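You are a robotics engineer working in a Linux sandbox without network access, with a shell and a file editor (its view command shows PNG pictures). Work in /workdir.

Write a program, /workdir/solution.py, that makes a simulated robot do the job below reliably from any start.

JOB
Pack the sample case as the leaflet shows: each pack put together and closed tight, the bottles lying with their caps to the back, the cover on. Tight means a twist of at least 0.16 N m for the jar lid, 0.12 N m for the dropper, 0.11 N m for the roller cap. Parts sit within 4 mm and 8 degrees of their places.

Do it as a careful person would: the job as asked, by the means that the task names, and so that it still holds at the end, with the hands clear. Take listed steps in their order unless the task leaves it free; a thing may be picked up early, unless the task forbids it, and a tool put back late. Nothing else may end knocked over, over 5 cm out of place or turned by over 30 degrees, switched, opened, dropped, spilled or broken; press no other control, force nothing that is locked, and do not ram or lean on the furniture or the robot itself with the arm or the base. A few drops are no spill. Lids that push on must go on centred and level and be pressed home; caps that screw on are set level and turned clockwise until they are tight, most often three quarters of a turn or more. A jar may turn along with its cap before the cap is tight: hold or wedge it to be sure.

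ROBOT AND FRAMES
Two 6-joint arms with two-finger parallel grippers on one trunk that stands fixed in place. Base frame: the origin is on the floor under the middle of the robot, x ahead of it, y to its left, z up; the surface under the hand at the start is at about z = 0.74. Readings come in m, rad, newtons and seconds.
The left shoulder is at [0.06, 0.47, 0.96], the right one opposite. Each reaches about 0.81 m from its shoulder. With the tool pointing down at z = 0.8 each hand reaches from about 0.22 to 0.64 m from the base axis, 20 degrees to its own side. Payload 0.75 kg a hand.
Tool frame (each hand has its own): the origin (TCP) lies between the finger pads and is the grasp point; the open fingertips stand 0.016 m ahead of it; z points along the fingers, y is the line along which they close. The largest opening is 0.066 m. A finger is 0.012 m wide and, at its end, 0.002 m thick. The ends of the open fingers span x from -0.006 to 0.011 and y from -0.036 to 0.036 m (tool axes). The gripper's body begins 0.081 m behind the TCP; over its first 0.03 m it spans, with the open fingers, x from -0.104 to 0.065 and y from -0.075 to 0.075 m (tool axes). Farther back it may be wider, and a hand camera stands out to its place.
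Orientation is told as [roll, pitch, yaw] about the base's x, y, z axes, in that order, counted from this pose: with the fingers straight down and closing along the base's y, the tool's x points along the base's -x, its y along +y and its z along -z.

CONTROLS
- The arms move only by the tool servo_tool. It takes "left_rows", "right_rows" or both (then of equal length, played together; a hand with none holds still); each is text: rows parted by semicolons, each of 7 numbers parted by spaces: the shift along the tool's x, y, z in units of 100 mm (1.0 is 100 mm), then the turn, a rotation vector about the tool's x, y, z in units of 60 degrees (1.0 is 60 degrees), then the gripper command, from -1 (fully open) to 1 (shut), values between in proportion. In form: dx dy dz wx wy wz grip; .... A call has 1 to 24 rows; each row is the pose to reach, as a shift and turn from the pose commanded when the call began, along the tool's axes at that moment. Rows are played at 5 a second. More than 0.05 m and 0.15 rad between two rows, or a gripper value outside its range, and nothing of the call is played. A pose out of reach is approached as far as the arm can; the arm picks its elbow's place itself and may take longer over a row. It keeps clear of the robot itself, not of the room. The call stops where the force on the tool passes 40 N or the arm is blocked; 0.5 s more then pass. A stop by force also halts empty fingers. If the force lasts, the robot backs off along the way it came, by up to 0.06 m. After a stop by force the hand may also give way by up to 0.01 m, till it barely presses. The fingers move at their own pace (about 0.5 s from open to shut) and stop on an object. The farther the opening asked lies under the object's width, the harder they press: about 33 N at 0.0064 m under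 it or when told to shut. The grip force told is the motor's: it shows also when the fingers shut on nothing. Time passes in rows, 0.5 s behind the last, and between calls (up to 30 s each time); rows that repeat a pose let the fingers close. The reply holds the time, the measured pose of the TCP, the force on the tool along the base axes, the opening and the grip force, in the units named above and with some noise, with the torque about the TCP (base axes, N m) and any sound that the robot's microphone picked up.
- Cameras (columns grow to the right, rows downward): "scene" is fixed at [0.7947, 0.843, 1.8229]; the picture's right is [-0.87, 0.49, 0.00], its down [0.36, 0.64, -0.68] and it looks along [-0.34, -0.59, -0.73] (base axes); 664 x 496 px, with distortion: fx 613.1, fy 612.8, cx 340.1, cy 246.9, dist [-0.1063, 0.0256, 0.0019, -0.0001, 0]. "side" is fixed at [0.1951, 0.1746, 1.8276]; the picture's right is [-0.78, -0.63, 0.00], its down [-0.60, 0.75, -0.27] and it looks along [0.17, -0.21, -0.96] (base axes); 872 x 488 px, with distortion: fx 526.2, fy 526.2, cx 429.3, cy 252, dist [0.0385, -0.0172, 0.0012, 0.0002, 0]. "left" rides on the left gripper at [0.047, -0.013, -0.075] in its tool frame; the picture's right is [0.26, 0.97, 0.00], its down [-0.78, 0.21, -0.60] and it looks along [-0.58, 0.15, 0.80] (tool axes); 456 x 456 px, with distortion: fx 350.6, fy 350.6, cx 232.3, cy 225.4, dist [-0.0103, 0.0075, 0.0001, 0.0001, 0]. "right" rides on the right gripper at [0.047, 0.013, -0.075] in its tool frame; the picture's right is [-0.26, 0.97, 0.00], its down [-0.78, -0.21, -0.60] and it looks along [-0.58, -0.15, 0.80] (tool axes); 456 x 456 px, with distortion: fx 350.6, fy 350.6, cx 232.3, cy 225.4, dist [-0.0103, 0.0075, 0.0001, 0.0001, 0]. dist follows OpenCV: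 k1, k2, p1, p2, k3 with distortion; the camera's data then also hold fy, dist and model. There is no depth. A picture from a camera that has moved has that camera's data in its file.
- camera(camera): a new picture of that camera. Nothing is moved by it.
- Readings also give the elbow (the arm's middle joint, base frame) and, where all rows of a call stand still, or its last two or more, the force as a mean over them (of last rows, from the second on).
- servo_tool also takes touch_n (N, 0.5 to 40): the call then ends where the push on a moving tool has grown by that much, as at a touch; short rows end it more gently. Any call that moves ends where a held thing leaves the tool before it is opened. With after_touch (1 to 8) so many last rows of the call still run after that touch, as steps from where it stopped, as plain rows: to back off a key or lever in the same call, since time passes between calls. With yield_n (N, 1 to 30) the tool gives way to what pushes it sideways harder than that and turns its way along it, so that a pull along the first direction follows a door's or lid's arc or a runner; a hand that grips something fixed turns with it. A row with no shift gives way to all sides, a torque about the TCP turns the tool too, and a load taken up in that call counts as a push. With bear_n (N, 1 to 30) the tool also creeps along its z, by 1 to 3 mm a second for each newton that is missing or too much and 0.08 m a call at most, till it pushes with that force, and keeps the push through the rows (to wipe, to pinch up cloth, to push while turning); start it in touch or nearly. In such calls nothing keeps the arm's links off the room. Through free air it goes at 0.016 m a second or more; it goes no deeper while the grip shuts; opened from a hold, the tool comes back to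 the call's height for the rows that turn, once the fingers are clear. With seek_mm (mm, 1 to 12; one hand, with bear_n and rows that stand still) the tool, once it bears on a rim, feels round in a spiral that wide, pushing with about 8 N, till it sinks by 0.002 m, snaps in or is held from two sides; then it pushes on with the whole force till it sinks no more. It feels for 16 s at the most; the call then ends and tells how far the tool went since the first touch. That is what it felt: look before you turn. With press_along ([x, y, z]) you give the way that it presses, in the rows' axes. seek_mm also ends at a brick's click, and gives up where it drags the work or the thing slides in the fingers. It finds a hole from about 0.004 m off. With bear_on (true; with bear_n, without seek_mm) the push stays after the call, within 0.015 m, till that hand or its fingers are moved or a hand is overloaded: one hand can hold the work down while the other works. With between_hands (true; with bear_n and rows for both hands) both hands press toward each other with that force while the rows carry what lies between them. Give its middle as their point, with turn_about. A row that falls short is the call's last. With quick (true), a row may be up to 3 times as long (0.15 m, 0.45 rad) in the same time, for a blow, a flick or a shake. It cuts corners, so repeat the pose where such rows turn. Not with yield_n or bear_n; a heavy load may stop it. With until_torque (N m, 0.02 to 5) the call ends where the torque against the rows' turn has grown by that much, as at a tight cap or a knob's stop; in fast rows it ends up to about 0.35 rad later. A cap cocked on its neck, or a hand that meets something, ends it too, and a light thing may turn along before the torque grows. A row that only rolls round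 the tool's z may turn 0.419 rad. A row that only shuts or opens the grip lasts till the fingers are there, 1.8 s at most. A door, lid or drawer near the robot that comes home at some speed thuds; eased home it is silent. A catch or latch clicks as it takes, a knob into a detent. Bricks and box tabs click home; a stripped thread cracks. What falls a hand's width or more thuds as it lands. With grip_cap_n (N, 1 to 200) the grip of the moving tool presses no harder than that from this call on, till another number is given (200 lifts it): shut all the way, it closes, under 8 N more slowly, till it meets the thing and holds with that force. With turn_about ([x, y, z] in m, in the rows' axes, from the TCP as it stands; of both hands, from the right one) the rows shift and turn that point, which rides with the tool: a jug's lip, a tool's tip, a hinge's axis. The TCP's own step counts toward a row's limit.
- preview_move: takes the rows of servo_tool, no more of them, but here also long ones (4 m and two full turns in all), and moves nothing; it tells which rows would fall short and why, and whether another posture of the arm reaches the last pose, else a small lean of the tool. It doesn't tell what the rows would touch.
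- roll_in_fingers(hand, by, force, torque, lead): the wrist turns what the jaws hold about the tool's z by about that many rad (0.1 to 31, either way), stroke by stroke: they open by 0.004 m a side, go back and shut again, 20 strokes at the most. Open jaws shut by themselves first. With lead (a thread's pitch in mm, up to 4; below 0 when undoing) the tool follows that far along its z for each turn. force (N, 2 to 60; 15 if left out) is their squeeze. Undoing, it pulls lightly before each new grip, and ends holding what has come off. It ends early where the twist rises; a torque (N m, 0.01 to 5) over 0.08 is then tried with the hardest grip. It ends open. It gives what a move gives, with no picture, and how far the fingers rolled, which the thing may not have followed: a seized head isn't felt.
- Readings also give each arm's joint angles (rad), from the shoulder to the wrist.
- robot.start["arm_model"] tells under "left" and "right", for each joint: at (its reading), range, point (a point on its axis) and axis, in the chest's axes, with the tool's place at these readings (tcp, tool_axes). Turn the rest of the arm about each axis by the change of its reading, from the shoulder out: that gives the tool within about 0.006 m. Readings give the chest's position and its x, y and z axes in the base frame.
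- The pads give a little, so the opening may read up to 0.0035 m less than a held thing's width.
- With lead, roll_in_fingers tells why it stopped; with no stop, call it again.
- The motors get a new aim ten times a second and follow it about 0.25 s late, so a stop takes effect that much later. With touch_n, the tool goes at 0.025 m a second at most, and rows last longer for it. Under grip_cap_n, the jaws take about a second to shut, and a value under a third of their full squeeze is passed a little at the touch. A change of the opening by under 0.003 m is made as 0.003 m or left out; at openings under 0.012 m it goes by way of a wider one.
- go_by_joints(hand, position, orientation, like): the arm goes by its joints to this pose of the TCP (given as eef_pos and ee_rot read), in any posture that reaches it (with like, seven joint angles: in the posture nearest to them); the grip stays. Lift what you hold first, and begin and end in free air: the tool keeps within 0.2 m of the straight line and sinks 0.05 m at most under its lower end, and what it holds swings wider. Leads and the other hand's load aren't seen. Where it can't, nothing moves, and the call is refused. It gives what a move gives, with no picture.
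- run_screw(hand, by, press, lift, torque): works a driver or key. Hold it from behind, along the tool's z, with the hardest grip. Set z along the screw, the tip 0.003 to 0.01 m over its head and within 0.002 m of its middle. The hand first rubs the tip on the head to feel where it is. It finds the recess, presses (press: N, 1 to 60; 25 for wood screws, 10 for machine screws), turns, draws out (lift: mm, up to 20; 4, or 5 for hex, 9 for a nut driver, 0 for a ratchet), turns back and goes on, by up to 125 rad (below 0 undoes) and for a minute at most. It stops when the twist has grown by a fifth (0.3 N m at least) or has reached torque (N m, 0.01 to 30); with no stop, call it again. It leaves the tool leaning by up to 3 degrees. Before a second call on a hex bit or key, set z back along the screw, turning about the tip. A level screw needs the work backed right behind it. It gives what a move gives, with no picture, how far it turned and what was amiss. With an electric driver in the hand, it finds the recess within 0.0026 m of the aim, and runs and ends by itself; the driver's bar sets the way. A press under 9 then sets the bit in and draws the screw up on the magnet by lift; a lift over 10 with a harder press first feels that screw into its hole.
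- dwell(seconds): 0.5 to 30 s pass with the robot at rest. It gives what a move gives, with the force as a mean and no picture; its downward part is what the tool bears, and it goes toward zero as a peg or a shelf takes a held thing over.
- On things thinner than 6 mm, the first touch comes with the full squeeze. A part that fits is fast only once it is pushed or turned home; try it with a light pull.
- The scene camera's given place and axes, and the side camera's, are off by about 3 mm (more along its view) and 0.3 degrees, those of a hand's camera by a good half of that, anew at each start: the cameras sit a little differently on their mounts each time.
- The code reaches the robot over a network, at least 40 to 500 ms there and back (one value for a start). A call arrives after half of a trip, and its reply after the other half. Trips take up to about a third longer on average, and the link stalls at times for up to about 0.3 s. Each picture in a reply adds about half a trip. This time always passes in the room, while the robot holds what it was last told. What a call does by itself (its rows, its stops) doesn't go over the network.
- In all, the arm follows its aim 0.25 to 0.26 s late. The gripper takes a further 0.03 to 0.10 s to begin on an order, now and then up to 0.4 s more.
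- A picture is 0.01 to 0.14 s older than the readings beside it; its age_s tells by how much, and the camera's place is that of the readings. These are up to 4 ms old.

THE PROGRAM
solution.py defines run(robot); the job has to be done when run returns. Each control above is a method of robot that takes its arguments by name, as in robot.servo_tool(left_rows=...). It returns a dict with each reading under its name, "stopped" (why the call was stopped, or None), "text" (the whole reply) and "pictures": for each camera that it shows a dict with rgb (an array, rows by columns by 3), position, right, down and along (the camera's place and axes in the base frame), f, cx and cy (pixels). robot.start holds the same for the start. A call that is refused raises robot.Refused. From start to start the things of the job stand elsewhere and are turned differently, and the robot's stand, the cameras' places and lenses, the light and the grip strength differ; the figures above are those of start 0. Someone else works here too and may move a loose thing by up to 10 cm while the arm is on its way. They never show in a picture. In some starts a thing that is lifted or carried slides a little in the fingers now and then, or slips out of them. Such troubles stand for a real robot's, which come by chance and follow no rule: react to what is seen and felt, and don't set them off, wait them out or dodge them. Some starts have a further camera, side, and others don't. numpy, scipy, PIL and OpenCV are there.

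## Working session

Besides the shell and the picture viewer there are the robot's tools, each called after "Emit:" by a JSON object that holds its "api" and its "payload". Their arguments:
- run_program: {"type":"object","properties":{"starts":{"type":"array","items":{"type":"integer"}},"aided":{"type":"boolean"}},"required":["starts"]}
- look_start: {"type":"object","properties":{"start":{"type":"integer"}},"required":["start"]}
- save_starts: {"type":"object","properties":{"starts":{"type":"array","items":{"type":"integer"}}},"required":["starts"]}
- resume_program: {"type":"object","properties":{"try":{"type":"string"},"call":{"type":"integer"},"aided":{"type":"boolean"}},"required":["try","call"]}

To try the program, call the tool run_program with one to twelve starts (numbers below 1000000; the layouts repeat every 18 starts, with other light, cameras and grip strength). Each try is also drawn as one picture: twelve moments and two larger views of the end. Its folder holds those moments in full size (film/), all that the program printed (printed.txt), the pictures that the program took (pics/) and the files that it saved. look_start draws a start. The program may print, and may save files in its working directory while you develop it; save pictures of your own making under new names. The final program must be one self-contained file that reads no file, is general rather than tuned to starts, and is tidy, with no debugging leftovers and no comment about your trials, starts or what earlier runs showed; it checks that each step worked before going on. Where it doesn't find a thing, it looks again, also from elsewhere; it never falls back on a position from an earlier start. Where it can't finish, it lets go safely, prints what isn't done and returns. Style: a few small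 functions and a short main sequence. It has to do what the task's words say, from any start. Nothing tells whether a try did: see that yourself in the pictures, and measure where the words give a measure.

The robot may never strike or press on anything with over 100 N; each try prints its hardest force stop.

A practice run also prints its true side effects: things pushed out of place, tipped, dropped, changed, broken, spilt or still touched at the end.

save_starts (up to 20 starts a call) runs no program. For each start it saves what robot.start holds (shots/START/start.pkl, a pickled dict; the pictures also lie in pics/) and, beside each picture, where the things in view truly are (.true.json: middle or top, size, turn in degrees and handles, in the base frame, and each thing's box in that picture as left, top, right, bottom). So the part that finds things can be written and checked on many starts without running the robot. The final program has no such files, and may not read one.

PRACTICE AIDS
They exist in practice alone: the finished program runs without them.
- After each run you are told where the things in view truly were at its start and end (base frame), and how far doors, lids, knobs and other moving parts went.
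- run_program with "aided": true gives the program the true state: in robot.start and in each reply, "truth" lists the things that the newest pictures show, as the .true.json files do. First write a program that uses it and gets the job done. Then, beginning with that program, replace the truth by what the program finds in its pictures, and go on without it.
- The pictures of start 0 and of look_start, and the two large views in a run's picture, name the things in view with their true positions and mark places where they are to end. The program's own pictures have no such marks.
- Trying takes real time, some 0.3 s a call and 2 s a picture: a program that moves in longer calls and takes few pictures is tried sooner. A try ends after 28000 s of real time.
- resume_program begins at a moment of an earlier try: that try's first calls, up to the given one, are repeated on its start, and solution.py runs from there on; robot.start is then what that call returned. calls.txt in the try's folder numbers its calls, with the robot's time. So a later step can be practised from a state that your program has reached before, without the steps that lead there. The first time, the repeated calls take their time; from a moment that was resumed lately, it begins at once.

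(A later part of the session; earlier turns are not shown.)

```bash
cd /workdir; mkdir -p view; cat > lib_dev.py <<'E'
import json,glob,pickle,numpy as np,cv2
from PIL import Image
def truth(s):
    out={}
    for f in glob.glob(f'/workdir/shots/{s}/pics/*.true.json'):
        for t in json.load(open(f))['things']: out[t['name']]=t
    return out
def start(s): return pickle.load(open(f'/workdir/shots/{s}/start.pkl','rb'))
E
python3 -c "
from lib_dev import *
names=list(truth(0))
for n in names:
    print(n)
    for s in range(18):
        t=truth(s).get(n)
        if t: print('  ',s,t['centre'],t['size'],t['yaw'],t['tilt'],t['foot_top_z'],{k:v for k,v in t.items() if k not in ('name','centre','size','yaw','tilt','foot_top_z','box')})
for s in range(18):
    print(s,set(truth(s))-set(names), list(start(s)['pictures']))
" | cut -c1-150
```

```text
cream jar
   0 [0.368, 0.353, 0.766] [0.051, 0.051, 0.032] -46.0 0 [0.75, 0.782] {}
   1 [0.358, 0.328, 0.766] [0.051, 0.051, 0.032] -90.0 0 [0.75, 0.782] {}
   2 [0.343, 0.441, 0.766] [0.051, 0.051, 0.032] 61.0 0 [0.75, 0.782] {}
   3 [0.373, 0.456, 0.766] [0.051, 0.051, 0.032] 72.0 0 [0.75, 0.782] {}
   4 [0.388, 0.393, 0.766] [0.051, 0.051, 0.032] 148.0 0 [0.75, 0.782] {}
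   5 [0.368, 0.344, 0.766] [0.051, 0.051, 0.032] -170.0 0 [0.75, 0.782] {}
   6 [0.379, 0.449, 0.766] [0.051, 0.051, 0.032] 50.0 0 [0.75, 0.782] {}
   7 [0.363, 0.4, 0.766] [0.051, 0.051, 0.032] 170.0 0 [0.75, 0.782] {}
   8 [0.348, 0.396, 0.766] [0.051, 0.051, 0.032] 55.0 0 [0.75, 0.782] {}
   9 [0.297, 0.413, 0.766] [0.051, 0.051, 0.032] -32.0 0 [0.75, 0.782] {}
   10 [0.383, 0.384, 0.766] [0.051, 0.051, 0.032] 155.0 0 [0.75, 0.782] {}
   11 [0.314, 0.474, 0.763] [0.051, 0.051, 0.032] -32.0 17 [0.737, 0.788] {}
   12 [0.429, 0.476, 0.762] [0.051, 0.051, 0.032] 85.0 16 [0.739, 0.785] {}
   13 [0.31, 0.398, 0.766] [0.051, 0.051, 0.032] 26.0 0 [0.75, 0.782] {}
   14 [0.363, 0.418, 0.764] [0.051, 0.051, 0.032] 67.0 22 [0.737, 0.791] {}
   15 [0.348, 0.349, 0.766] [0.051, 0.051, 0.032] -173.0 0 [0.75, 0.782] {}
   16 [0.362, 0.406, 0.766] [0.051, 0.051, 0.032] -111.0 0 [0.75, 0.782] {}
   17 [0.383, 0.446, 0.766] [0.051, 0.051, 0.032] 160.0 0 [0.75, 0.782] {}
inner cup
   0 [0.39, 0.081, 0.764] [0.046, 0.046, 0.028] 134.0 0 [0.75, 0.778] {}
   1 [0.433, 0.33, 0.764] [0.046, 0.046, 0.028] -121.0 0 [0.75, 0.778] {}
   2 [0.306, 0.34, 0.764] [0.046, 0.046, 0.028] 89.0 0 [0.75, 0.778] {}
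   3 [0.316, 0.32, 0.764] [0.046, 0.046, 0.028] -117.0 0 [0.75, 0.778] {}
   4 [0.362, 0.12, 0.764] [0.046, 0.046, 0.028] 73.0 0 [0.75, 0.778] {}
   5 [0.428, 0.255, 0.764] [0.046, 0.046, 0.028] -171.0 0 [0.75, 0.778] {}
   6 [0.409, 0.349, 0.764] [0.046, 0.046, 0.028] 12.0 0 [0.75, 0.778] {}
   7 [0.37, 0.288, 0.764] [0.046, 0.046, 0.028] -104.0 0 [0.75, 0.778] {}
   8 [0.344, 0.299, 0.764] [0.046, 0.046, 0.028] 87.0 0 [0.75, 0.778] {}
   9 [0.513, 0.192, 0.764] [0.046, 0.046, 0.028] 48.0 0 [0.75, 0.778] {}
   10 [0.412, 0.272, 0.764] [0.046, 0.046, 0.028] -90.0 0 [0.75, 0.778] {}
   11 [0.361, 0.351, 0.764] [0.046, 0.046, 0.028] 141.0 0 [0.75, 0.778] {}
   12 [0.364, 0.044, 0.764] [0.046, 0.046, 0.028] -121.0 0 [0.75, 0.778] {}
   13 [0.359, -0.017, 0.764] [0.046, 0.046, 0.028] -32.0 0 [0.75, 0.778] {}
   14 [0.357, 0.222, 0.764] [0.046, 0.046, 0.028] 26.0 0 [0.75, 0.778] {}
   15 [0.387, 0.272, 0.764] [0.046, 0.046, 0.028] 177.0 0 [0.75, 0.778] {}
   16 [0.309, 0.302, 0.764] [0.046, 0.046, 0.028] -155.0 0 [0.75, 0.778] {}
   17 [0.424, 0.318, 0.764] [0.046, 0.046, 0.028] -45.0 0 [0.75, 0.778] {}
jar liner
   0 [0.412, 0.242, 0.754] [0.046, 0.046, 0.008] -90.0 0 [0.75, 0.758] {}
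   1 [0.393, 0.237, 0.754] [0.046, 0.046, 0.008] 29.0 0 [0.75, 0.758] {}
   2 [0.314, 0.247, 0.754] [0.046, 0.046, 0.008] -156.0 0 [0.75, 0.758] {}
   3 [0.362, 0.242, 0.754] [0.046, 0.046, 0.008] -90.0 0 [0.75, 0.758] {}
   4 [0.441, 0.465, 0.752] [0.046, 0.046, 0.008] 93.0 31 [0.736, 0.768] {}
   5 [0.367, 0.133, 0.754] [0.046, 0.046, 0.008] 52.0 0 [0.75, 0.758] {}
   6 [0.366, 0.238, 0.754] [0.046, 0.046, 0.008] -62.0 0 [0.75, 0.758] {}
   7 [0.319, 0.042, 0.754] [0.046, 0.046, 0.008] -170.0 0 [0.75, 0.758] {}
   8 [0.362, 0.192, 0.754] [0.046, 0.046, 0.008] -90.0 0 [0.75, 0.758] {}
   9 [0.289, 0.138, 0.754] [0.046, 0.046, 0.008] -60.0 0 [0.75, 0.758] {}
   10 [0.398, 0.16, 0.754] [0.046, 0.046, 0.008] -24.0 0 [0.75, 0.758] {}
   11 [0.318, 0.165, 0.754] [0.046, 0.046, 0.008] -23.0 0 [0.75, 0.758] {}
   12 [0.393, 0.314, 0.754] [0.046, 0.046, 0.008] -85.0 0 [0.75, 0.758] {}
   13 [0.306, 0.282, 0.754] [0.046, 0.046, 0.008] -94.0 0 [0.75, 0.758] {}
   14 [0.417, -0.065, 0.754] [0.046, 0.046, 0.008] -31.0 0 [0.75, 0.758] {}
   15 [0.309, 0.167, 0.754] [0.046, 0.046, 0.008] 63.0 0 [0.75, 0.758] {}
   16 [0.362, 0.192, 0.754] [0.046, 0.046, 0.008] -90.0 0 [0.75, 0.758] {}
   17 [0.417, -0.068, 0.754] [0.046, 0.046, 0.008] -4.0 0 [0.75, 0.758] {}
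dropper bottle
   0 [0.37, -0.296, 0.788] [0.032, 0.032, 0.076] -54.0 0 [0.75, 0.826] {}
   1 [0.355, -0.383, 0.788] [0.032, 0.032, 0.076] 110.0 0 [0.75, 0.826] {}
   2 [0.31, 0.111, 0.788] [0.032, 0.032, 0.076] -94.0 0 [0.75, 0.826] {}
   3 [0.396, -0.22, 0.788] [0.032, 0.032, 0.076] -113.0 0 [0.75, 0.826] {}
   4 [0.35, -0.093, 0.788] [0.032, 0.032, 0.076] -27.0 0 [0.75, 0.826] {}
   5 [0.386, -0.468, 0.788] [0.032, 0.032, 0.076] -90.0 0 [0.75, 0.826] {}
   6 [0.474, -0.387, 0.788] [0.032, 0.032, 0.076] 159.0 0 [0.75, 0.826] {}
   7 [0.343, -0.531, 0.756] [0.032, 0.032, 0.076] -177.0 90 [0.734, 0.778] {}
   8 [0.377, -0.347, 0.788] [0.032, 0.032, 0.076] -91.0 0 [0.75, 0.826] {}
   9 [0.392, -0.149, 0.788] [0.032, 0.032, 0.076] 37.0 0 [0.75, 0.826] {}
   10 [0.454, -0.524, 0.756] [0.032, 0.032, 0.076] -179.0 90 [0.734, 0.778] {}
   11 [0.444, -0.259, 0.788] [0.032, 0.032, 0.076] 146.0 0 [0.75, 0.826] {}
   12 [0.425, -0.072, 0.788] [0.032, 0.032, 0.076] 29.0 0 [0.75, 0.826] {}
   13 [0.3, -0.399, 0.788] [0.032, 0.032, 0.076] 130.0 0 [0.75, 0.826] {}
   14 [0.582, -0.423, 0.788] [0.032, 0.032, 0.076] -11.0 0 [0.75, 0.826] {}
   15 [0.476, -0.225, 0.788] [0.032, 0.032, 0.076] -3.0 0 [0.75, 0.826] {}
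   16 [0.475, -0.445, 0.788] [0.032, 0.032, 0.076] -9.0 0 [0.75, 0.826] {}
   17 [0.4, -0.002, 0.788] [0.032, 0.032, 0.076] -38.0 0 [0.75, 0.826] {}
roller bottle
   0 [0.395, -0.395, 0.781] [0.02, 0.02, 0.063] 110.0 0 [0.75, 0.813] {}
   1 [0.377, -0.212, 0.781] [0.02, 0.02, 0.063] 16.0 0 [0.75, 0.813] {}
   2 [0.547, -0.301, 0.781] [0.02, 0.02, 0.063] 158.0 0 [0.75, 0.813] {}
   3 [0.549, -0.358, 0.781] [0.02, 0.02, 0.063] 69.0 0 [0.75, 0.813] {}
   4 [0.509, -0.187, 0.781] [0.02, 0.02, 0.063] 54.0 0 [0.75, 0.813] {}
   5 [0.644, -0.332, 0.781] [0.02, 0.02, 0.063] -39.0 0 [0.75, 0.813] {}
   6 [0.579, -0.236, 0.781] [0.02, 0.02, 0.063] -135.0 0 [0.75, 0.813] {}
   7 [0.519, -0.382, 0.781] [0.02, 0.02, 0.063] -131.0 0 [0.75, 0.813] {}
   8 [0.421, -0.355, 0.781] [0.02, 0.02, 0.063] -147.0 0 [0.75, 0.813] {}
   9 [0.264, -0.253, 0.781] [0.02, 0.02, 0.063] 116.0 0 [0.75, 0.813] {}
   10 [0.597, -0.293, 0.781] [0.02, 0.02, 0.063] 3.0 0 [0.75, 0.813] {}
   11 [0.357, -0.291, 0.781] [0.02, 0.02, 0.063] -112.0 0 [0.75, 0.813] {}
   12 [0.577, -0.357, 0.781] [0.02, 0.02, 0.063] -160.0 0 [0.75, 0.813] {}
   13 [0.509, -0.397, 0.781] [0.02, 0.02, 0.063] 139.0 0 [0.75, 0.813] {}
   14 [0.463, -0.35, 0.781] [0.02, 0.02, 0.063] 12.0 0 [0.75, 0.813] {}
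   15 [0.43, -0.218, 0.781] [0.02, 0.02, 0.063] -65.0 0 [0.75, 0.813] {}
   16 [0.377, -0.394, 0.781] [0.02, 0.02, 0.063] -18.0 0 [0.75, 0.813] {}
   17 [0.597, -0.282, 0.781] [0.02, 0.02, 0.063] -104.0 0 [0.75, 0.813] {}
perfume bottle
   0 [0.583, -0.396, 0.791] [0.04, 0.024, 0.082] -65.0 0 [0.75, 0.832] {}
   1 [0.521, -0.47, 0.752] [0.04, 0.024, 0.082] 23.0 90 [0.74, 0.764] {}
   2 [0.313, -0.29, 0.791] [0.04, 0.024, 0.082] 10.0 0 [0.75, 0.832] {}
   3 [0.329, -0.065, 0.791] [0.04, 0.024, 0.082] 6.0 0 [0.75, 0.832] {}
   4 [0.369, -0.264, 0.791] [0.04, 0.024, 0.082] 145.0 0 [0.75, 0.832] {}
   5 [0.577, -0.344, 0.791] [0.04, 0.024, 0.082] 136.0 0 [0.75, 0.832] {}
   6 [0.516, -0.331, 0.791] [0.04, 0.024, 0.082] -42.0 0 [0.75, 0.832] {}
   7 [0.5, -0.451, 0.791] [0.04, 0.024, 0.082] 108.0 0 [0.75, 0.832] {}
   8 [0.56, -0.368, 0.791] [0.04, 0.024, 0.082] -138.0 0 [0.75, 0.832] {}
   9 [0.311, -0.074, 0.791] [0.04, 0.024, 0.082] 41.0 0 [0.75, 0.832] {}
   10 [0.397, -0.14, 0.791] [0.04, 0.024, 0.082] -151.0 0 [0.75, 0.832] {}
   11 [0.389, -0.355, 0.791] [0.04, 0.024, 0.082] 177.0 0 [0.75, 0.832] {}
   12 [0.725, -0.277, 0.752] [0.04, 0.024, 0.082] 91.0 90 [0.74, 0.764] {}
   13 [0.538, -0.311, 0.791] [0.04, 0.024, 0.082] -30.0 0 [0.75, 0.832] {}
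   14 [0.553, -0.325, 0.791] [0.04, 0.024, 0.082] 44.0 0 [0.75, 0.832] {}
   15 [0.299, -0.29, 0.791] [0.04, 0.024, 0.082] -91.0 0 [0.75, 0.832] {}
   16 [0.461, -0.357, 0.791] [0.04, 0.024, 0.082] -139.0 0 [0.75, 0.832] {}
   17 [0.432, -0.265, 0.791] [0.04, 0.024, 0.082] 101.0 0 [0.75, 0.832] {}
powder compact
   0 [0.402, -0.164, 0.759] [0.046, 0.046, 0.018] 66.0 0 [0.75, 0.768] {}
   1 [0.413, 0.006, 0.759] [0.046, 0.046, 0.018] 146.0 0 [0.75, 0.768] {}
   2 [0.354, -0.376, 0.759] [0.046, 0.046, 0.018] -154.0 0 [0.75, 0.768] {}
   3 [0.379, -0.341, 0.759] [0.046, 0.046, 0.018] 10.0 0 [0.75, 0.768] {}
   4 [0.49, -0.327, 0.759] [0.046, 0.046, 0.018] 110.0 0 [0.75, 0.768] {}
   5 [0.367, -0.3, 0.759] [0.046, 0.046, 0.018] 37.0 0 [0.75, 0.768] {}
   6 [0.386, 0.115, 0.759] [0.046, 0.046, 0.018] 152.0 0 [0.75, 0.768] {}
   7 [0.396, -0.352, 0.759] [0.046, 0.046, 0.018] 47.0 0 [0.75, 0.768] {}
   8 [0.361, -0.034, 0.759] [0.046, 0.046, 0.018] -109.0 0 [0.75, 0.768] {}
   9 [0.287, -0.409, 0.759] [0.046, 0.046, 0.018] -12.0 0 [0.75, 0.768] {}
   10 [0.391, -0.059, 0.759] [0.046, 0.046, 0.018] -41.0 0 [0.75, 0.768] {}
   11 [0.436, -0.158, 0.759] [0.046, 0.046, 0.018] 1.0 0 [0.75, 0.768] {}
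   12 [0.361, -0.175, 0.759] [0.046, 0.046, 0.018] -170.0 0 [0.75, 0.768] {}
   13 [0.446, -0.227, 0.759] [0.046, 0.046, 0.018] 35.0 0 [0.75, 0.768] {}
   14 [0.416, 0.018, 0.759] [0.046, 0.046, 0.018] -70.0 0 [0.75, 0.768] {}
   15 [0.577, -0.36, 0.759] [0.046, 0.046, 0.018] -96.0 0 [0.75, 0.768] {}
   16 [0.321, -0.129, 0.759] [0.046, 0.046, 0.018] -180.0 0 [0.75, 0.768] {}
   17 [0.404, 0.066, 0.759] [0.046, 0.046, 0.018] -16.0 0 [0.75, 0.768] {}
case cover
   0 [0.557, 0.31, 0.787] [0.248, 0.152, 0.074] -90.0 0 [0.75, 0.824] {}
   1 [0.557, 0.31, 0.787] [0.248, 0.152, 0.074] -90.0 0 [0.75, 0.824] {}
   2 [0.507, 0.31, 0.787] [0.248, 0.152, 0.074] -90.0 0 [0.75, 0.824] {}
   3 [0.56, 0.394, 0.787] [0.248, 0.152, 0.074] 74.0 4 [0.74, 0.833] {}
   4 [0.557, 0.31, 0.787] [0.248, 0.152, 0.074] -90.0 0 [0.75, 0.824] {}
   5 [0.557, 0.26, 0.787] [0.248, 0.152, 0.074] -90.0 0 [0.75, 0.824] {}
   6 [0.557, 0.31, 0.787] [0.248, 0.152, 0.074] -90.0 0 [0.75, 0.824] {}
   7 [0.507, 0.26, 0.787] [0.248, 0.152, 0.074] -90.0 0 [0.75, 0.824] {}
   8 [0.486, 0.295, 0.787] [0.248, 0.152, 0.074] -87.0 0 [0.75, 0.824] {}
   9 [0.455, 0.382, 0.787] [0.248, 0.152, 0.074] 88.0 0 [0.75, 0.824] {}
   10 [0.557, 0.26, 0.787] [0.248, 0.152, 0.074] -90.0 0 [0.75, 0.824] {}
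   11 [0.519, 0.37, 0.787] [0.248, 0.152, 0.074] 93.0 0 [0.75, 0.824] {}
   12 [0.557, 0.31, 0.787] [0.248, 0.152, 0.074] -90.0 0 [0.75, 0.824] {}
   13 [0.561, 0.28, 0.787] [0.248, 0.152, 0.074] 3.0 0 [0.75, 0.824] {}
   14 [0.557, 0.26, 0.787] [0.248, 0.152, 0.074] -90.0 0 [0.75, 0.824] {}
   15 [0.507, 0.26, 0.787] [0.248, 0.152, 0.074] -90.0 0 [0.75, 0.824] {}
   16 [0.528, 0.352, 0.787] [0.248, 0.152, 0.074] 110.0 0 [0.75, 0.824] {}
   17 [0.557, 0.31, 0.787] [0.248, 0.152, 0.074] -90.0 0 [0.75, 0.824] {}
jar lid
   0 [0.407, 0.16, 0.758] [0.053, 0.053, 0.017] -90.0 0 [0.75, 0.767] {}
   1 [0.407, 0.16, 0.758] [0.053, 0.053, 0.017] -90.0 0 [0.75, 0.767] {}
   2 [0.345, 0.034, 0.758] [0.053, 0.053, 0.017] 88.0 0 [0.75, 0.767] {}
   3 [0.342, 0.109, 0.758] [0.053, 0.053, 0.017] -85.0 0 [0.75, 0.767] {}
   4 [0.409, 0.009, 0.758] [0.053, 0.053, 0.017] 23.0 0 [0.75, 0.767] {}
   5 [0.413, 0.042, 0.758] [0.053, 0.053, 0.017] 53.0 0 [0.75, 0.767] {}
   6 [0.417, 0.021, 0.758] [0.053, 0.053, 0.017] 177.0 0 [0.75, 0.767] {}
   7 [0.363, -0.108, 0.758] [0.053, 0.053, 0.017] -10.0 0 [0.75, 0.767] {}
   8 [0.328, -0.117, 0.758] [0.053, 0.053, 0.017] -40.0 0 [0.75, 0.767] {}
   9 [0.297, 0.037, 0.758] [0.053, 0.053, 0.017] 128.0 0 [0.75, 0.767] {}
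   10 [0.385, 0.076, 0.758] [0.053, 0.053, 0.017] -32.0 0 [0.75, 0.767] {}
   11 [0.369, 0.034, 0.758] [0.053, 0.053, 0.017] -148.0 0 [0.75, 0.767] {}
   12 [0.376, 0.154, 0.758] [0.053, 0.053, 0.017] -76.0 0 [0.75, 0.767] {}
   13 [0.329, 0.073, 0.758] [0.053, 0.053, 0.017] -33.0 0 [0.75, 0.767] {}
   14 [0.407, 0.11, 0.758] [0.053, 0.053, 0.017] -90.0 0 [0.75, 0.767] {}
   15 [0.352, 0.058, 0.758] [0.053, 0.053, 0.017] 79.0 0 [0.75, 0.767] {}
   16 [0.354, 0.071, 0.758] [0.053, 0.053, 0.017] -111.0 0 [0.75, 0.767] {}
   17 [0.37, 0.182, 0.758] [0.053, 0.053, 0.017] 126.0 0 [0.75, 0.767] {}
dropper
   0 [0.587, -0.18, 0.809] [0.023, 0.023, 0.094] -90.0 0 [0.762, 0.856] {}
   1 [0.587, -0.18, 0.809] [0.023, 0.023, 0.094] -90.0 0 [0.762, 0.856] {}
   2 [0.537, -0.18, 0.809] [0.023, 0.023, 0.094] -90.0 0 [0.762, 0.856] {}
   3 [0.537, -0.18, 0.809] [0.023, 0.023, 0.094] -90.0 0 [0.762, 0.856] {}
   4 [0.587, -0.18, 0.809] [0.023, 0.023, 0.094] -90.0 0 [0.762, 0.856] {}
   5 [0.587, -0.23, 0.809] [0.023, 0.023, 0.094] -90.0 0 [0.762, 0.856] {}
   6 [0.587, -0.18, 0.809] [0.023, 0.023, 0.094] -90.0 0 [0.762, 0.856] {}
   7 [0.537, -0.23, 0.809] [0.023, 0.023, 0.094] -90.0 0 [0.762, 0.856] {}
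   8 [0.537, -0.23, 0.809] [0.023, 0.023, 0.094] -90.0 0 [0.762, 0.856] {}
   9 [0.487, -0.18, 0.809] [0.023, 0.023, 0.094] -90.0 0 [0.762, 0.856] {}
   10 [0.587, -0.23, 0.809] [0.023, 0.023, 0.094] -90.0 0 [0.762, 0.856] {}
   11 [0.537, -0.18, 0.809] [0.023, 0.023, 0.094] -90.0 0 [0.762, 0.856] {}
   12 [0.587, -0.18, 0.809] [0.023, 0.023, 0.094] -90.0 0 [0.762, 0.856] {}
   13 [0.537, -0.23, 0.809] [0.023, 0.023, 0.094] -90.0 0 [0.762, 0.856] {}
   14 [0.587, -0.23, 0.809] [0.023, 0.023, 0.094] -90.0 0 [0.762, 0.856] {}
   15 [0.537, -0.23, 0.809] [0.023, 0.023, 0.094] -90.0 0 [0.762, 0.856] {}
   16 [0.537, -0.23, 0.809] [0.023, 0.023, 0.094] -90.0 0 [0.762, 0.856] {}
   17 [0.587, -0.18, 0.809] [0.023, 0.023, 0.094] -90.0 0 [0.762, 0.856] {}
roller insert
   0 [0.484, -0.187, 0.757] [0.015, 0.015, 0.02] -180.0 90 [0.75, 0.765] {}
   1 [0.531, -0.216, 0.757] [0.015, 0.015, 0.02] 80.0 90 [0.75, 0.765] {}
   2 [0.563, -0.35, 0.757] [0.015, 0.015, 0.02] 24.0 90 [0.75, 0.765] {}
   3 [0.358, 0.013, 0.757] [0.015, 0.015, 0.02] -37.0 90 [0.75, 0.765] {}
   4 [0.549, -0.389, 0.757] [0.015, 0.015, 0.02] -165.0 90 [0.75, 0.765] {}
   5 [0.412, -0.147, 0.757] [0.015, 0.015, 0.02] -70.0 90 [0.75, 0.765] {}
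   6 [0.354, -0.275, 0.757] [0.015, 0.015, 0.02] -130.0 90 [0.75, 0.765] {}
   7 [0.429, -0.199, 0.757] [0.015, 0.015, 0.02] -128.0 90 [0.75, 0.765] {}
   8 [0.379, -0.458, 0.757] [0.015, 0.015, 0.02] 92.0 90 [0.75, 0.765] {}
   9 [0.516, -0.368, 0.757] [0.015, 0.015, 0.02] 38.0 90 [0.75, 0.765] {}
   10 [0.386, -0.457, 0.757] [0.015, 0.015, 0.02] -79.0 90 [0.75, 0.765] {}
   11 [0.417, -0.407, 0.757] [0.015, 0.015, 0.02] 84.0 90 [0.75, 0.765] {}
   12 [0.469, -0.285, 0.757] [0.015, 0.015, 0.02] 134.0 90 [0.75, 0.765] {}
   13 [0.323, -0.451, 0.757] [0.015, 0.015, 0.02] -57.0 90 [0.75, 0.765] {}
   14 [0.521, -0.467, 0.757] [0.015, 0.015, 0.02] -67.0 90 [0.75, 0.765] {}
   15 [0.485, -0.5, 0.748] [0.015, 0.015, 0.02] 37.0 72 [0.735, 0.76] {}
   16 [0.345, -0.307, 0.757] [0.015, 0.015, 0.02] 145.0 90 [0.75, 0.765] {}
   17 [0.397, -0.209, 0.757] [0.015, 0.015, 0.02] 116.0 90 [0.75, 0.765] {}
roller cap
   0 [0.463, -0.253, 0.76] [0.02, 0.02, 0.027] 151.0 90 [0.75, 0.77] {}
   1 [0.402, -0.099, 0.76] [0.02, 0.02, 0.027] 71.0 90 [0.75, 0.77] {}
   2 [0.56, -0.262, 0.76] [0.02, 0.02, 0.027] 128.0 90 [0.75, 0.77] {}
   3 [0.335, -0.21, 0.76] [0.02, 0.02, 0.027] -115.0 90 [0.75, 0.77] {}
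   4 [0.362, -0.348, 0.76] [0.02, 0.02, 0.027] 46.0 90 [0.75, 0.77] {}
   5 [0.593, -0.427, 0.76] [0.02, 0.02, 0.027] 80.0 90 [0.75, 0.77] {}
   6 [0.391, -0.12, 0.76] [0.02, 0.02, 0.027] -24.0 90 [0.75, 0.77] {}
   7 [0.406, -0.428, 0.76] [0.02, 0.02, 0.027] 96.0 90 [0.75, 0.77] {}
   8 [0.549, -0.428, 0.76] [0.02, 0.02, 0.027] 54.0 90 [0.75, 0.77] {}
   9 [0.344, -0.417, 0.76] [0.02, 0.02, 0.027] 4.0 90 [0.75, 0.77] {}
   10 [0.469, -0.348, 0.76] [0.02, 0.02, 0.027] 123.0 90 [0.75, 0.77] {}
   11 [0.345, -0.412, 0.76] [0.02, 0.02, 0.027] -111.0 90 [0.75, 0.77] {}
   12 [0.506, -0.138, 0.76] [0.02, 0.02, 0.027] 83.0 90 [0.75, 0.77] {}
   13 [0.334, -0.224, 0.76] [0.02, 0.02, 0.027] 91.0 90 [0.75, 0.77] {}
   14 [0.389, -0.14, 0.76] [0.02, 0.02, 0.027] -7.0 90 [0.75, 0.77] {}
   15 [0.471, -0.276, 0.76] [0.02, 0.02, 0.027] -86.0 90 [0.75, 0.77] {}
   16 [0.542, -0.409, 0.76] [0.02, 0.02, 0.027] 28.0 90 [0.75, 0.77] {}
   17 [0.516, -0.207, 0.76] [0.02, 0.02, 0.027] -39.0 90 [0.75, 0.77] {}
perfume cap
   0 [0.582, -0.296, 0.763] [0.023, 0.023, 0.027] 172.0 0 [0.75, 0.777] {}
   1 [0.356, -0.32, 0.763] [0.023, 0.023, 0.027] 159.0 0 [0.75, 0.777] {}
   2 [0.442, -0.31, 0.763] [0.023, 0.023, 0.027] 61.0 0 [0.75, 0.777] {}
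   3 [0.452, -0.385, 0.763] [0.023, 0.023, 0.027] -23.0 0 [0.75, 0.777] {}
   4 [0.45, -0.225, 0.763] [0.023, 0.023, 0.027] -45.0 0 [0.75, 0.777] {}
   5 [0.378, -0.22, 0.763] [0.023, 0.023, 0.027] -114.0 0 [0.75, 0.777] {}
   6 [0.549, -0.408, 0.763] [0.023, 0.023, 0.027] 95.0 0 [0.75, 0.777] {}
   7 [0.462, -0.349, 0.763] [0.023, 0.023, 0.027] -74.0 0 [0.75, 0.777] {}
   8 [0.331, -0.384, 0.763] [0.023, 0.023, 0.027] 105.0 0 [0.75, 0.777] {}
   9 [0.453, -0.401, 0.763] [0.023, 0.023, 0.027] 29.0 0 [0.75, 0.777] {}
   10 [0.553, -0.499, 0.751] [0.023, 0.023, 0.027] -179.0 89 [0.736, 0.767] {}
   11 [0.415, -0.315, 0.763] [0.023, 0.023, 0.027] -90.0 0 [0.75, 0.777] {}
   12 [0.376, -0.296, 0.763] [0.023, 0.023, 0.027] -144.0 0 [0.75, 0.777] {}
   13 [0.479, -0.335, 0.763] [0.023, 0.023, 0.027] 51.0 0 [0.75, 0.777] {}
   14 [0.4, -0.499, 0.752] [0.023, 0.023, 0.027] -1.0 90 [0.736, 0.767] {}
   15 [0.316, -0.38, 0.763] [0.023, 0.023, 0.027] -53.0 0 [0.75, 0.777] {}
   16 [0.571, -0.348, 0.763] [0.023, 0.023, 0.027] 107.0 0 [0.75, 0.777] {}
   17 [0.36, -0.074, 0.763] [0.023, 0.023, 0.027] -52.0 0 [0.75, 0.777] {}
kitting board
   0 [0.502, 0.02, 0.745] [0.88, 0.32, 0.01] -90.0 0 [0.74, 0.75] {}
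   1 [0.502, 0.02, 0.745] [0.88, 0.32, 0.01] -90.0 0 [0.74, 0.75] {}
   2 [0.452, 0.02, 0.745] [0.88, 0.32, 0.01] -90.0 0 [0.74, 0.75] {}
   3 [0.452, 0.02, 0.745] [0.88, 0.32, 0.01] -90.0 0 [0.74, 0.75] {}
   4 [0.502, 0.02, 0.745] [0.88, 0.32, 0.01] -90.0 0 [0.74, 0.75] {}
   5 [0.502, -0.03, 0.745] [0.88, 0.32, 0.01] -90.0 0 [0.74, 0.75] {}
   6 [0.502, 0.02, 0.745] [0.88, 0.32, 0.01] -90.0 0 [0.74, 0.75] {}
   7 [0.452, -0.03, 0.745] [0.88, 0.32, 0.01] -90.0 0 [0.74, 0.75] {}
   8 [0.452, -0.03, 0.745] [0.88, 0.32, 0.01] -90.0 0 [0.74, 0.75] {}
   9 [0.402, 0.02, 0.745] [0.88, 0.32, 0.01] -90.0 0 [0.74, 0.75] {}
   10 [0.502, -0.03, 0.745] [0.88, 0.32, 0.01] -90.0 0 [0.74, 0.75] {}
   11 [0.452, 0.02, 0.745] [0.88, 0.32, 0.01] -90.0 0 [0.74, 0.75] {}
   12 [0.502, 0.02, 0.745] [0.88, 0.32, 0.01] -90.0 0 [0.74, 0.75] {}
   13 [0.452, -0.03, 0.745] [0.88, 0.32, 0.01] -90.0 0 [0.74, 0.75] {}
   14 [0.502, -0.03, 0.745] [0.88, 0.32, 0.01] -90.0 0 [0.74, 0.75] {}
   15 [0.452, -0.03, 0.745] [0.88, 0.32, 0.01] -90.0 0 [0.74, 0.75] {}
   16 [0.452, -0.03, 0.745] [0.88, 0.32, 0.01] -90.0 0 [0.74, 0.75] {}
   17 [0.502, 0.02, 0.745] [0.88, 0.32, 0.01] -90.0 0 [0.74, 0.75] {}
sample case
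   0 [0.547, 0.02, 0.763] [0.254, 0.158, 0.026] -90.0 0 [0.75, 0.776] {}
   1 [0.547, 0.02, 0.763] [0.254, 0.158, 0.026] -90.0 0 [0.75, 0.776] {}
   2 [0.497, 0.02, 0.763] [0.254, 0.158, 0.026] -90.0 0 [0.75, 0.776] {}
   3 [0.497, 0.02, 0.763] [0.254, 0.158, 0.026] -90.0 0 [0.75, 0.776] {}
   4 [0.547, 0.02, 0.763] [0.254, 0.158, 0.026] -90.0 0 [0.75, 0.776] {}
   5 [0.547, -0.03, 0.763] [0.254, 0.158, 0.026] -90.0 0 [0.75, 0.776] {}
   6 [0.547, 0.02, 0.763] [0.254, 0.158, 0.026] -90.0 0 [0.75, 0.776] {}
   7 [0.497, -0.03, 0.763] [0.254, 0.158, 0.026] -90.0 0 [0.75, 0.776] {}
   8 [0.497, -0.03, 0.763] [0.254, 0.158, 0.026] -90.0 0 [0.75, 0.776] {}
   9 [0.447, 0.02, 0.763] [0.254, 0.158, 0.026] -90.0 0 [0.75, 0.776] {}
   10 [0.547, -0.03, 0.763] [0.254, 0.158, 0.026] -90.0 0 [0.75, 0.776] {}
   11 [0.497, 0.02, 0.763] [0.254, 0.158, 0.026] -90.0 0 [0.75, 0.776] {}
   12 [0.547, 0.02, 0.763] [0.254, 0.158, 0.026] -90.0 0 [0.75, 0.776] {}
   13 [0.497, -0.03, 0.763] [0.254, 0.158, 0.026] -90.0 0 [0.75, 0.776] {}
   14 [0.547, -0.03, 0.763] [0.254, 0.158, 0.026] -90.0 0 [0.75, 0.776] {}
   15 [0.497, -0.03, 0.763] [0.254, 0.158, 0.026] -90.0 0 [0.75, 0.776] {}
   16 [0.497, -0.03, 0.763] [0.254, 0.158, 0.026] -90.0 0 [0.75, 0.776] {}
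   17 [0.547, 0.02, 0.763] [0.254, 0.158, 0.026] -90.0 0 [0.75, 0.776] {}
dropper hanger
   0 [0.587, -0.18, 0.782] [0.06, 0.064, 0.064] -90.0 0 [0.75, 0.814] {}
   1 [0.587, -0.18, 0.782] [0.06, 0.064, 0.064] -90.0 0 [0.75, 0.814] {}
   2 [0.537, -0.18, 0.782] [0.06, 0.064, 0.064] -90.0 0 [0.75, 0.814] {}
   3 [0.537, -0.18, 0.782] [0.06, 0.064, 0.064] -90.0 0 [0.75, 0.814] {}
   4 [0.587, -0.18, 0.782] [0.06, 0.064, 0.064] -90.0 0 [0.75, 0.814] {}
   5 [0.587, -0.23, 0.782] [0.06, 0.064, 0.064] -90.0 0 [0.75, 0.814] {}
   6 [0.587, -0.18, 0.782] [0.06, 0.064, 0.064] -90.0 0 [0.75, 0.814] {}
   7 [0.537, -0.23, 0.782] [0.06, 0.064, 0.064] -90.0 0 [0.75, 0.814] {}
   8 [0.537, -0.23, 0.782] [0.06, 0.064, 0.064] -90.0 0 [0.75, 0.814] {}
   9 [0.487, -0.18, 0.782] [0.06, 0.064, 0.064] -90.0 0 [0.75, 0.814] {}
   10 [0.587, -0.23, 0.782] [0.06, 0.064, 0.064] -90.0 0 [0.75, 0.814] {}
   11 [0.537, -0.18, 0.782] [0.06, 0.064, 0.064] -90.0 0 [0.75, 0.814] {}
   12 [0.587, -0.18, 0.782] [0.06, 0.064, 0.064] -90.0 0 [0.75, 0.814] {}
   13 [0.537, -0.23, 0.782] [0.06, 0.064, 0.064] -90.0 0 [0.75, 0.814] {}
   14 [0.587, -0.23, 0.782] [0.06, 0.064, 0.064] -90.0 0 [0.75, 0.814] {}
   15 [0.537, -0.23, 0.782] [0.06, 0.064, 0.064] -90.0 0 [0.75, 0.814] {}
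   16 [0.537, -0.23, 0.782] [0.06, 0.064, 0.064] -90.0 0 [0.75, 0.814] {}
   17 [0.587, -0.18, 0.782] [0.06, 0.064, 0.064] -90.0 0 [0.75, 0.814] {}
0 set() ['scene', 'right', 'left', 'side']
1 set() ['scene', 'right', 'left', 'side']
2 set() ['scene', 'right', 'left', 'side']
3 set() ['scene', 'right', 'left', 'side']
4 set() ['scene', 'right', 'left', 'side']
5 set() ['scene', 'right', 'left', 'side']
6 set() ['scene', 'right', 'left', 'side']
7 set() ['scene', 'right', 'left', 'side']
8 set() ['scene', 'right', 'left', 'side']
9 set() ['scene', 'right', 'left', 'side']
10 set() ['scene', 'right', 'left', 'side']
11 set() ['scene', 'right', 'left', 'side']
12 set() ['scene', 'right', 'left', 'side']
13 set() ['scene', 'right', 'left', 'side']
14 set() ['scene', 'right', 'left', 'side']
15 set() ['scene', 'right', 'left', 'side']
16 set() ['scene', 'right', 'left', 'side']
17 set() ['scene', 'right', 'left', 'side']
```

```bash
cd /workdir; python3 -c "
from lib_dev import *
ims=[]
for s in range(18):
    d=start(s); p=d['pictures']
    print(s, {k:(v['rgb'].shape[:2],v['position'].round(2).tolist(),round(v['f'])) for k,v in p.items()})
    print('     ',d['left_eef_pos'],d['left_ee_rot'],d['right_eef_pos'],d['right_ee_rot'],d['chest position'],d['chest axes'][0], d['arm_model']['left']['point'][1])
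    im=p['scene']['rgb']; h,w=im.shape[:2]; k=min(660/w,500/h)
    c=np.zeros((500,660,3),np.uint8); im=cv2.resize(im,None,fx=k,fy=k,interpolation=cv2.INTER_AREA)[:500,:660]; c[:im.shape[0],:im.shape[1]]=im
    cv2.putText(c,str(s),(5,25),0,0.9,(255,255,0),2); ims.append(c)
for j in range(2):
    Image.fromarray(np.vstack([np.hstack(ims[j*9+i*3:j*9+i*3+3]) for i in range(3)])).save(f'view/scenes{j}.png')
"
```

```text
0 {'scene': ((496, 664), [0.79, 0.84, 1.82], 613), 'right': ((456, 456), [0.29, -0.23, 1.14], 351), 'left': ((456, 456), [0.3, 0.04, 1.04], 351), 'side': ((488, 872), [0.2, 0.17, 1.83], 526)}
      [0.3499, 0.0518, 0.9652] [0.01, 0.008, -0.002] [0.3401, -0.244, 1.0673] [-0.007, 0.007, 0.0] [-0.0001, 0.0, 0.9601] [1.0, 0.0004, 0.0] [0.06, 0.47, 0.0]
1 {'scene': ((496, 664), [0.92, 0.46, 1.6], 498), 'right': ((456, 456), [0.3, -0.22, 1.09], 351), 'left': ((456, 456), [0.29, 0.09, 1.07], 351), 'side': ((488, 872), [0.05, -0.06, 1.83], 603)}
      [0.3404, 0.099, 0.9966] [0.01, 0.005, 0.0] [0.3497, -0.2297, 1.0162] [-0.009, 0.007, 0.004] [0.0, -0.0, 0.9601] [1.0, 0.0004, 0.0] [0.06, 0.47, 0.0]
2 {'scene': ((496, 664), [0.98, -0.44, 1.96], 592), 'right': ((456, 456), [0.37, -0.28, 1.09], 351), 'left': ((456, 456), [0.3, 0.05, 1.09], 351), 'side': ((488, 872), [0.18, 0.05, 1.85], 555)}
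      [0.3481, 0.0668, 1.0107] [0.012, 0.009, -0.002] [0.4128, -0.2925, 1.0131] [-0.005, 0.012, 0.002] [-0.0, -0.0001, 0.9601] [1.0, 0.0, 0.0] [0.06, 0.47, 0.0]
3 {'scene': ((496, 664), [0.78, 0.59, 1.62], 482), 'right': ((456, 456), [0.37, -0.31, 1.08], 351), 'left': ((456, 456), [0.24, 0.04, 1.13], 351), 'side': ((488, 872), [0.2, -0.06, 1.85], 493)}
      [0.2847, 0.057, 1.0534] [0.012, 0.006, -0.002] [0.4156, -0.3195, 1.0068] [-0.003, 0.008, 0.002] [0.0, -0.0002, 0.96] [1.0, 0.0, 0.0] [0.06, 0.47, 0.0]
4 {'scene': ((496, 664), [0.17, 0.73, 1.54], 454), 'right': ((456, 456), [0.26, -0.16, 1.14], 351), 'left': ((456, 456), [0.23, 0.06, 1.14], 351), 'side': ((488, 872), [0.57, 0.06, 1.87], 527)}
      [0.2801, 0.0748, 1.068] [0.01, 0.005, 0.0] [0.3103, -0.171, 1.0596] [-0.007, 0.009, 0.002] [-0.0001, 0.0, 0.9598] [1.0, 0.0004, 0.0] [0.06, 0.47, 0.0]
5 {'scene': ((496, 664), [0.87, 0.61, 1.45], 507), 'right': ((456, 456), [0.28, -0.29, 1.13], 351), 'left': ((456, 456), [0.31, 0.01, 1.04], 351), 'side': ((488, 872), [0.07, -0.04, 1.83], 562)}
      [0.3533, 0.0207, 0.9644] [0.014, 0.009, -0.002] [0.3277, -0.3021, 1.0553] [-0.005, 0.005, 0.002] [-0.0, 0.0001, 0.9599] [1.0, 0.0, 0.0] [0.06, 0.47, 0.0]
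6 {'scene': ((496, 664), [1.03, -0.35, 1.57], 530), 'right': ((456, 456), [0.31, -0.2, 1.13], 351), 'left': ((456, 456), [0.34, 0.14, 1.04], 351), 'side': ((488, 872), [0.09, -0.01, 2.19], 664)}
      [0.3899, 0.1506, 0.9661] [0.011, 0.009, -0.002] [0.3594, -0.2147, 1.0491] [-0.009, 0.007, 0.001] [-0.0, -0.0002, 0.9599] [1.0, 0.0, 0.0] [0.06, 0.47, 0.0]
7 {'scene': ((496, 664), [-0.14, 0.6, 2.0], 613), 'right': ((456, 456), [0.33, -0.33, 1.09], 351), 'left': ((456, 456), [0.3, 0.03, 1.04], 351), 'side': ((488, 872), [0.53, -0.01, 1.93], 545)}
      [0.3507, 0.0435, 0.965] [0.012, 0.01, 0.0] [0.3736, -0.3411, 1.0088] [-0.005, 0.009, 0.002] [0.0001, 0.0, 0.9601] [1.0, 0.0, 0.0] [0.06, 0.47, 0.0]
8 {'scene': ((496, 664), [0.84, 0.5, 1.61], 516), 'right': ((456, 456), [0.37, -0.37, 1.14], 351), 'left': ((456, 456), [0.24, 0.0, 1.12], 351), 'side': ((488, 872), [0.16, 0.05, 1.87], 663)}
      [0.2897, 0.0178, 1.0436] [0.012, 0.005, -0.002] [0.4115, -0.3814, 1.0592] [-0.002, 0.009, 0.001] [0.0001, -0.0001, 0.96] [1.0, 0.0, 0.0] [0.06, 0.47, 0.0]
9 {'scene': ((496, 664), [0.46, 1.1, 1.78], 613), 'right': ((456, 456), [0.29, -0.23, 1.12], 351), 'left': ((456, 456), [0.24, 0.01, 1.13], 351), 'side': ((488, 872), [-0.27, 0.79, 1.89], 664)}
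      [0.2893, 0.0229, 1.0555] [0.012, 0.005, 0.0] [0.3397, -0.2442, 1.04] [-0.005, 0.006, 0.0] [-0.0001, 0.0, 0.96] [1.0, 0.0004, 0.0] [0.06, 0.47, 0.0]
10 {'scene': ((496, 664), [1.0, -0.27, 1.7], 535), 'right': ((456, 456), [0.35, -0.29, 1.08], 351), 'left': ((456, 456), [0.3, 0.06, 1.09], 351), 'side': ((488, 872), [0.04, 0.68, 1.97], 648)}
      [0.3464, 0.0735, 1.0149] [0.012, 0.007, -0.002] [0.4014, -0.3039, 1.0009] [-0.005, 0.011, 0.002] [0.0, -0.0, 0.9602] [1.0, 0.0, 0.0] [0.06, 0.47, 0.0]
11 {'scene': ((496, 664), [0.91, -0.42, 1.57], 528), 'right': ((456, 456), [0.25, -0.18, 1.17], 351), 'left': ((456, 456), [0.3, 0.06, 1.04], 351), 'side': ((488, 872), [0.18, -0.05, 1.88], 563)}
      [0.3468, 0.0708, 0.9662] [0.01, 0.007, 0.0] [0.3, -0.188, 1.0915] [-0.007, 0.005, 0.0] [-0.0, 0.0002, 0.96] [1.0, 0.0, 0.0] [0.06, 0.47, 0.0]
12 {'scene': ((496, 664), [1.03, -0.4, 1.54], 440), 'right': ((456, 456), [0.26, -0.17, 1.16], 351), 'left': ((456, 456), [0.28, 0.11, 1.1], 351), 'side': ((488, 872), [0.09, 0.22, 1.82], 664)}
      [0.3306, 0.1261, 1.0217] [0.011, 0.009, 0.0] [0.305, -0.1805, 1.0865] [-0.009, 0.004, 0.0] [-0.0001, -0.0001, 0.96] [1.0, 0.0, 0.0] [0.06, 0.47, 0.0]
13 {'scene': ((496, 664), [0.96, -0.22, 1.69], 528), 'right': ((456, 456), [0.27, -0.32, 1.11], 351), 'left': ((456, 456), [0.31, 0.02, 1.04], 351), 'side': ((488, 872), [0.2, -0.04, 1.9], 393)}
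      [0.3524, 0.0328, 0.9651] [0.012, 0.009, 0.0] [0.3177, -0.3276, 1.0292] [-0.005, 0.005, 0.002] [0.0001, -0.0, 0.96] [1.0, 0.0, 0.0] [0.06, 0.47, 0.0]
14 {'scene': ((496, 664), [0.01, -0.52, 1.69], 485), 'right': ((456, 456), [0.28, -0.24, 1.14], 351), 'left': ((456, 456), [0.3, 0.07, 1.08], 351), 'side': ((488, 872), [0.77, -0.09, 1.85], 566)}
      [0.3432, 0.087, 1.0007] [0.012, 0.007, 0.0] [0.3308, -0.2568, 1.0681] [-0.005, 0.007, 0.0] [-0.0001, 0.0001, 0.96] [1.0, 0.0004, 0.0] [0.06, 0.47, 0.0]
15 {'scene': ((496, 664), [0.23, 0.76, 1.45], 489), 'right': ((456, 456), [0.42, -0.37, 1.09], 351), 'left': ((456, 456), [0.31, 0.02, 1.04], 351), 'side': ((488, 872), [0.09, 0.03, 1.86], 614)}
      [0.352, 0.0323, 0.9651] [0.012, 0.007, -0.002] [0.4667, -0.3787, 1.013] [-0.002, 0.012, 0.002] [-0.0, 0.0, 0.96] [1.0, 0.0, 0.0] [0.06, 0.47, 0.0]
16 {'scene': ((496, 664), [0.97, -0.02, 1.68], 468), 'right': ((456, 456), [0.31, -0.32, 1.08], 351), 'left': ((456, 456), [0.31, 0.01, 1.04], 351), 'side': ((488, 872), [0.12, 0.29, 1.82], 456)}
      [0.3533, 0.0195, 0.9643] [0.012, 0.009, -0.002] [0.3545, -0.33, 1.0034] [-0.003, 0.007, 0.002] [-0.0002, 0.0001, 0.96] [1.0, 0.0, 0.0] [0.06, 0.47, 0.0]
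17 {'scene': ((496, 664), [0.98, 0.45, 1.58], 527), 'right': ((456, 456), [0.29, -0.09, 1.12], 351), 'left': ((456, 456), [0.3, 0.21, 1.07], 351), 'side': ((488, 872), [0.29, 0.3, 1.82], 479)}
      [0.3508, 0.2271, 0.9961] [0.005, 0.009, 0.0] [0.3393, -0.1005, 1.0423] [-0.01, 0.005, 0.002] [-0.0001, -0.0, 0.96] [1.0, 0.0004, 0.0] [0.06, 0.47, 0.0]
```

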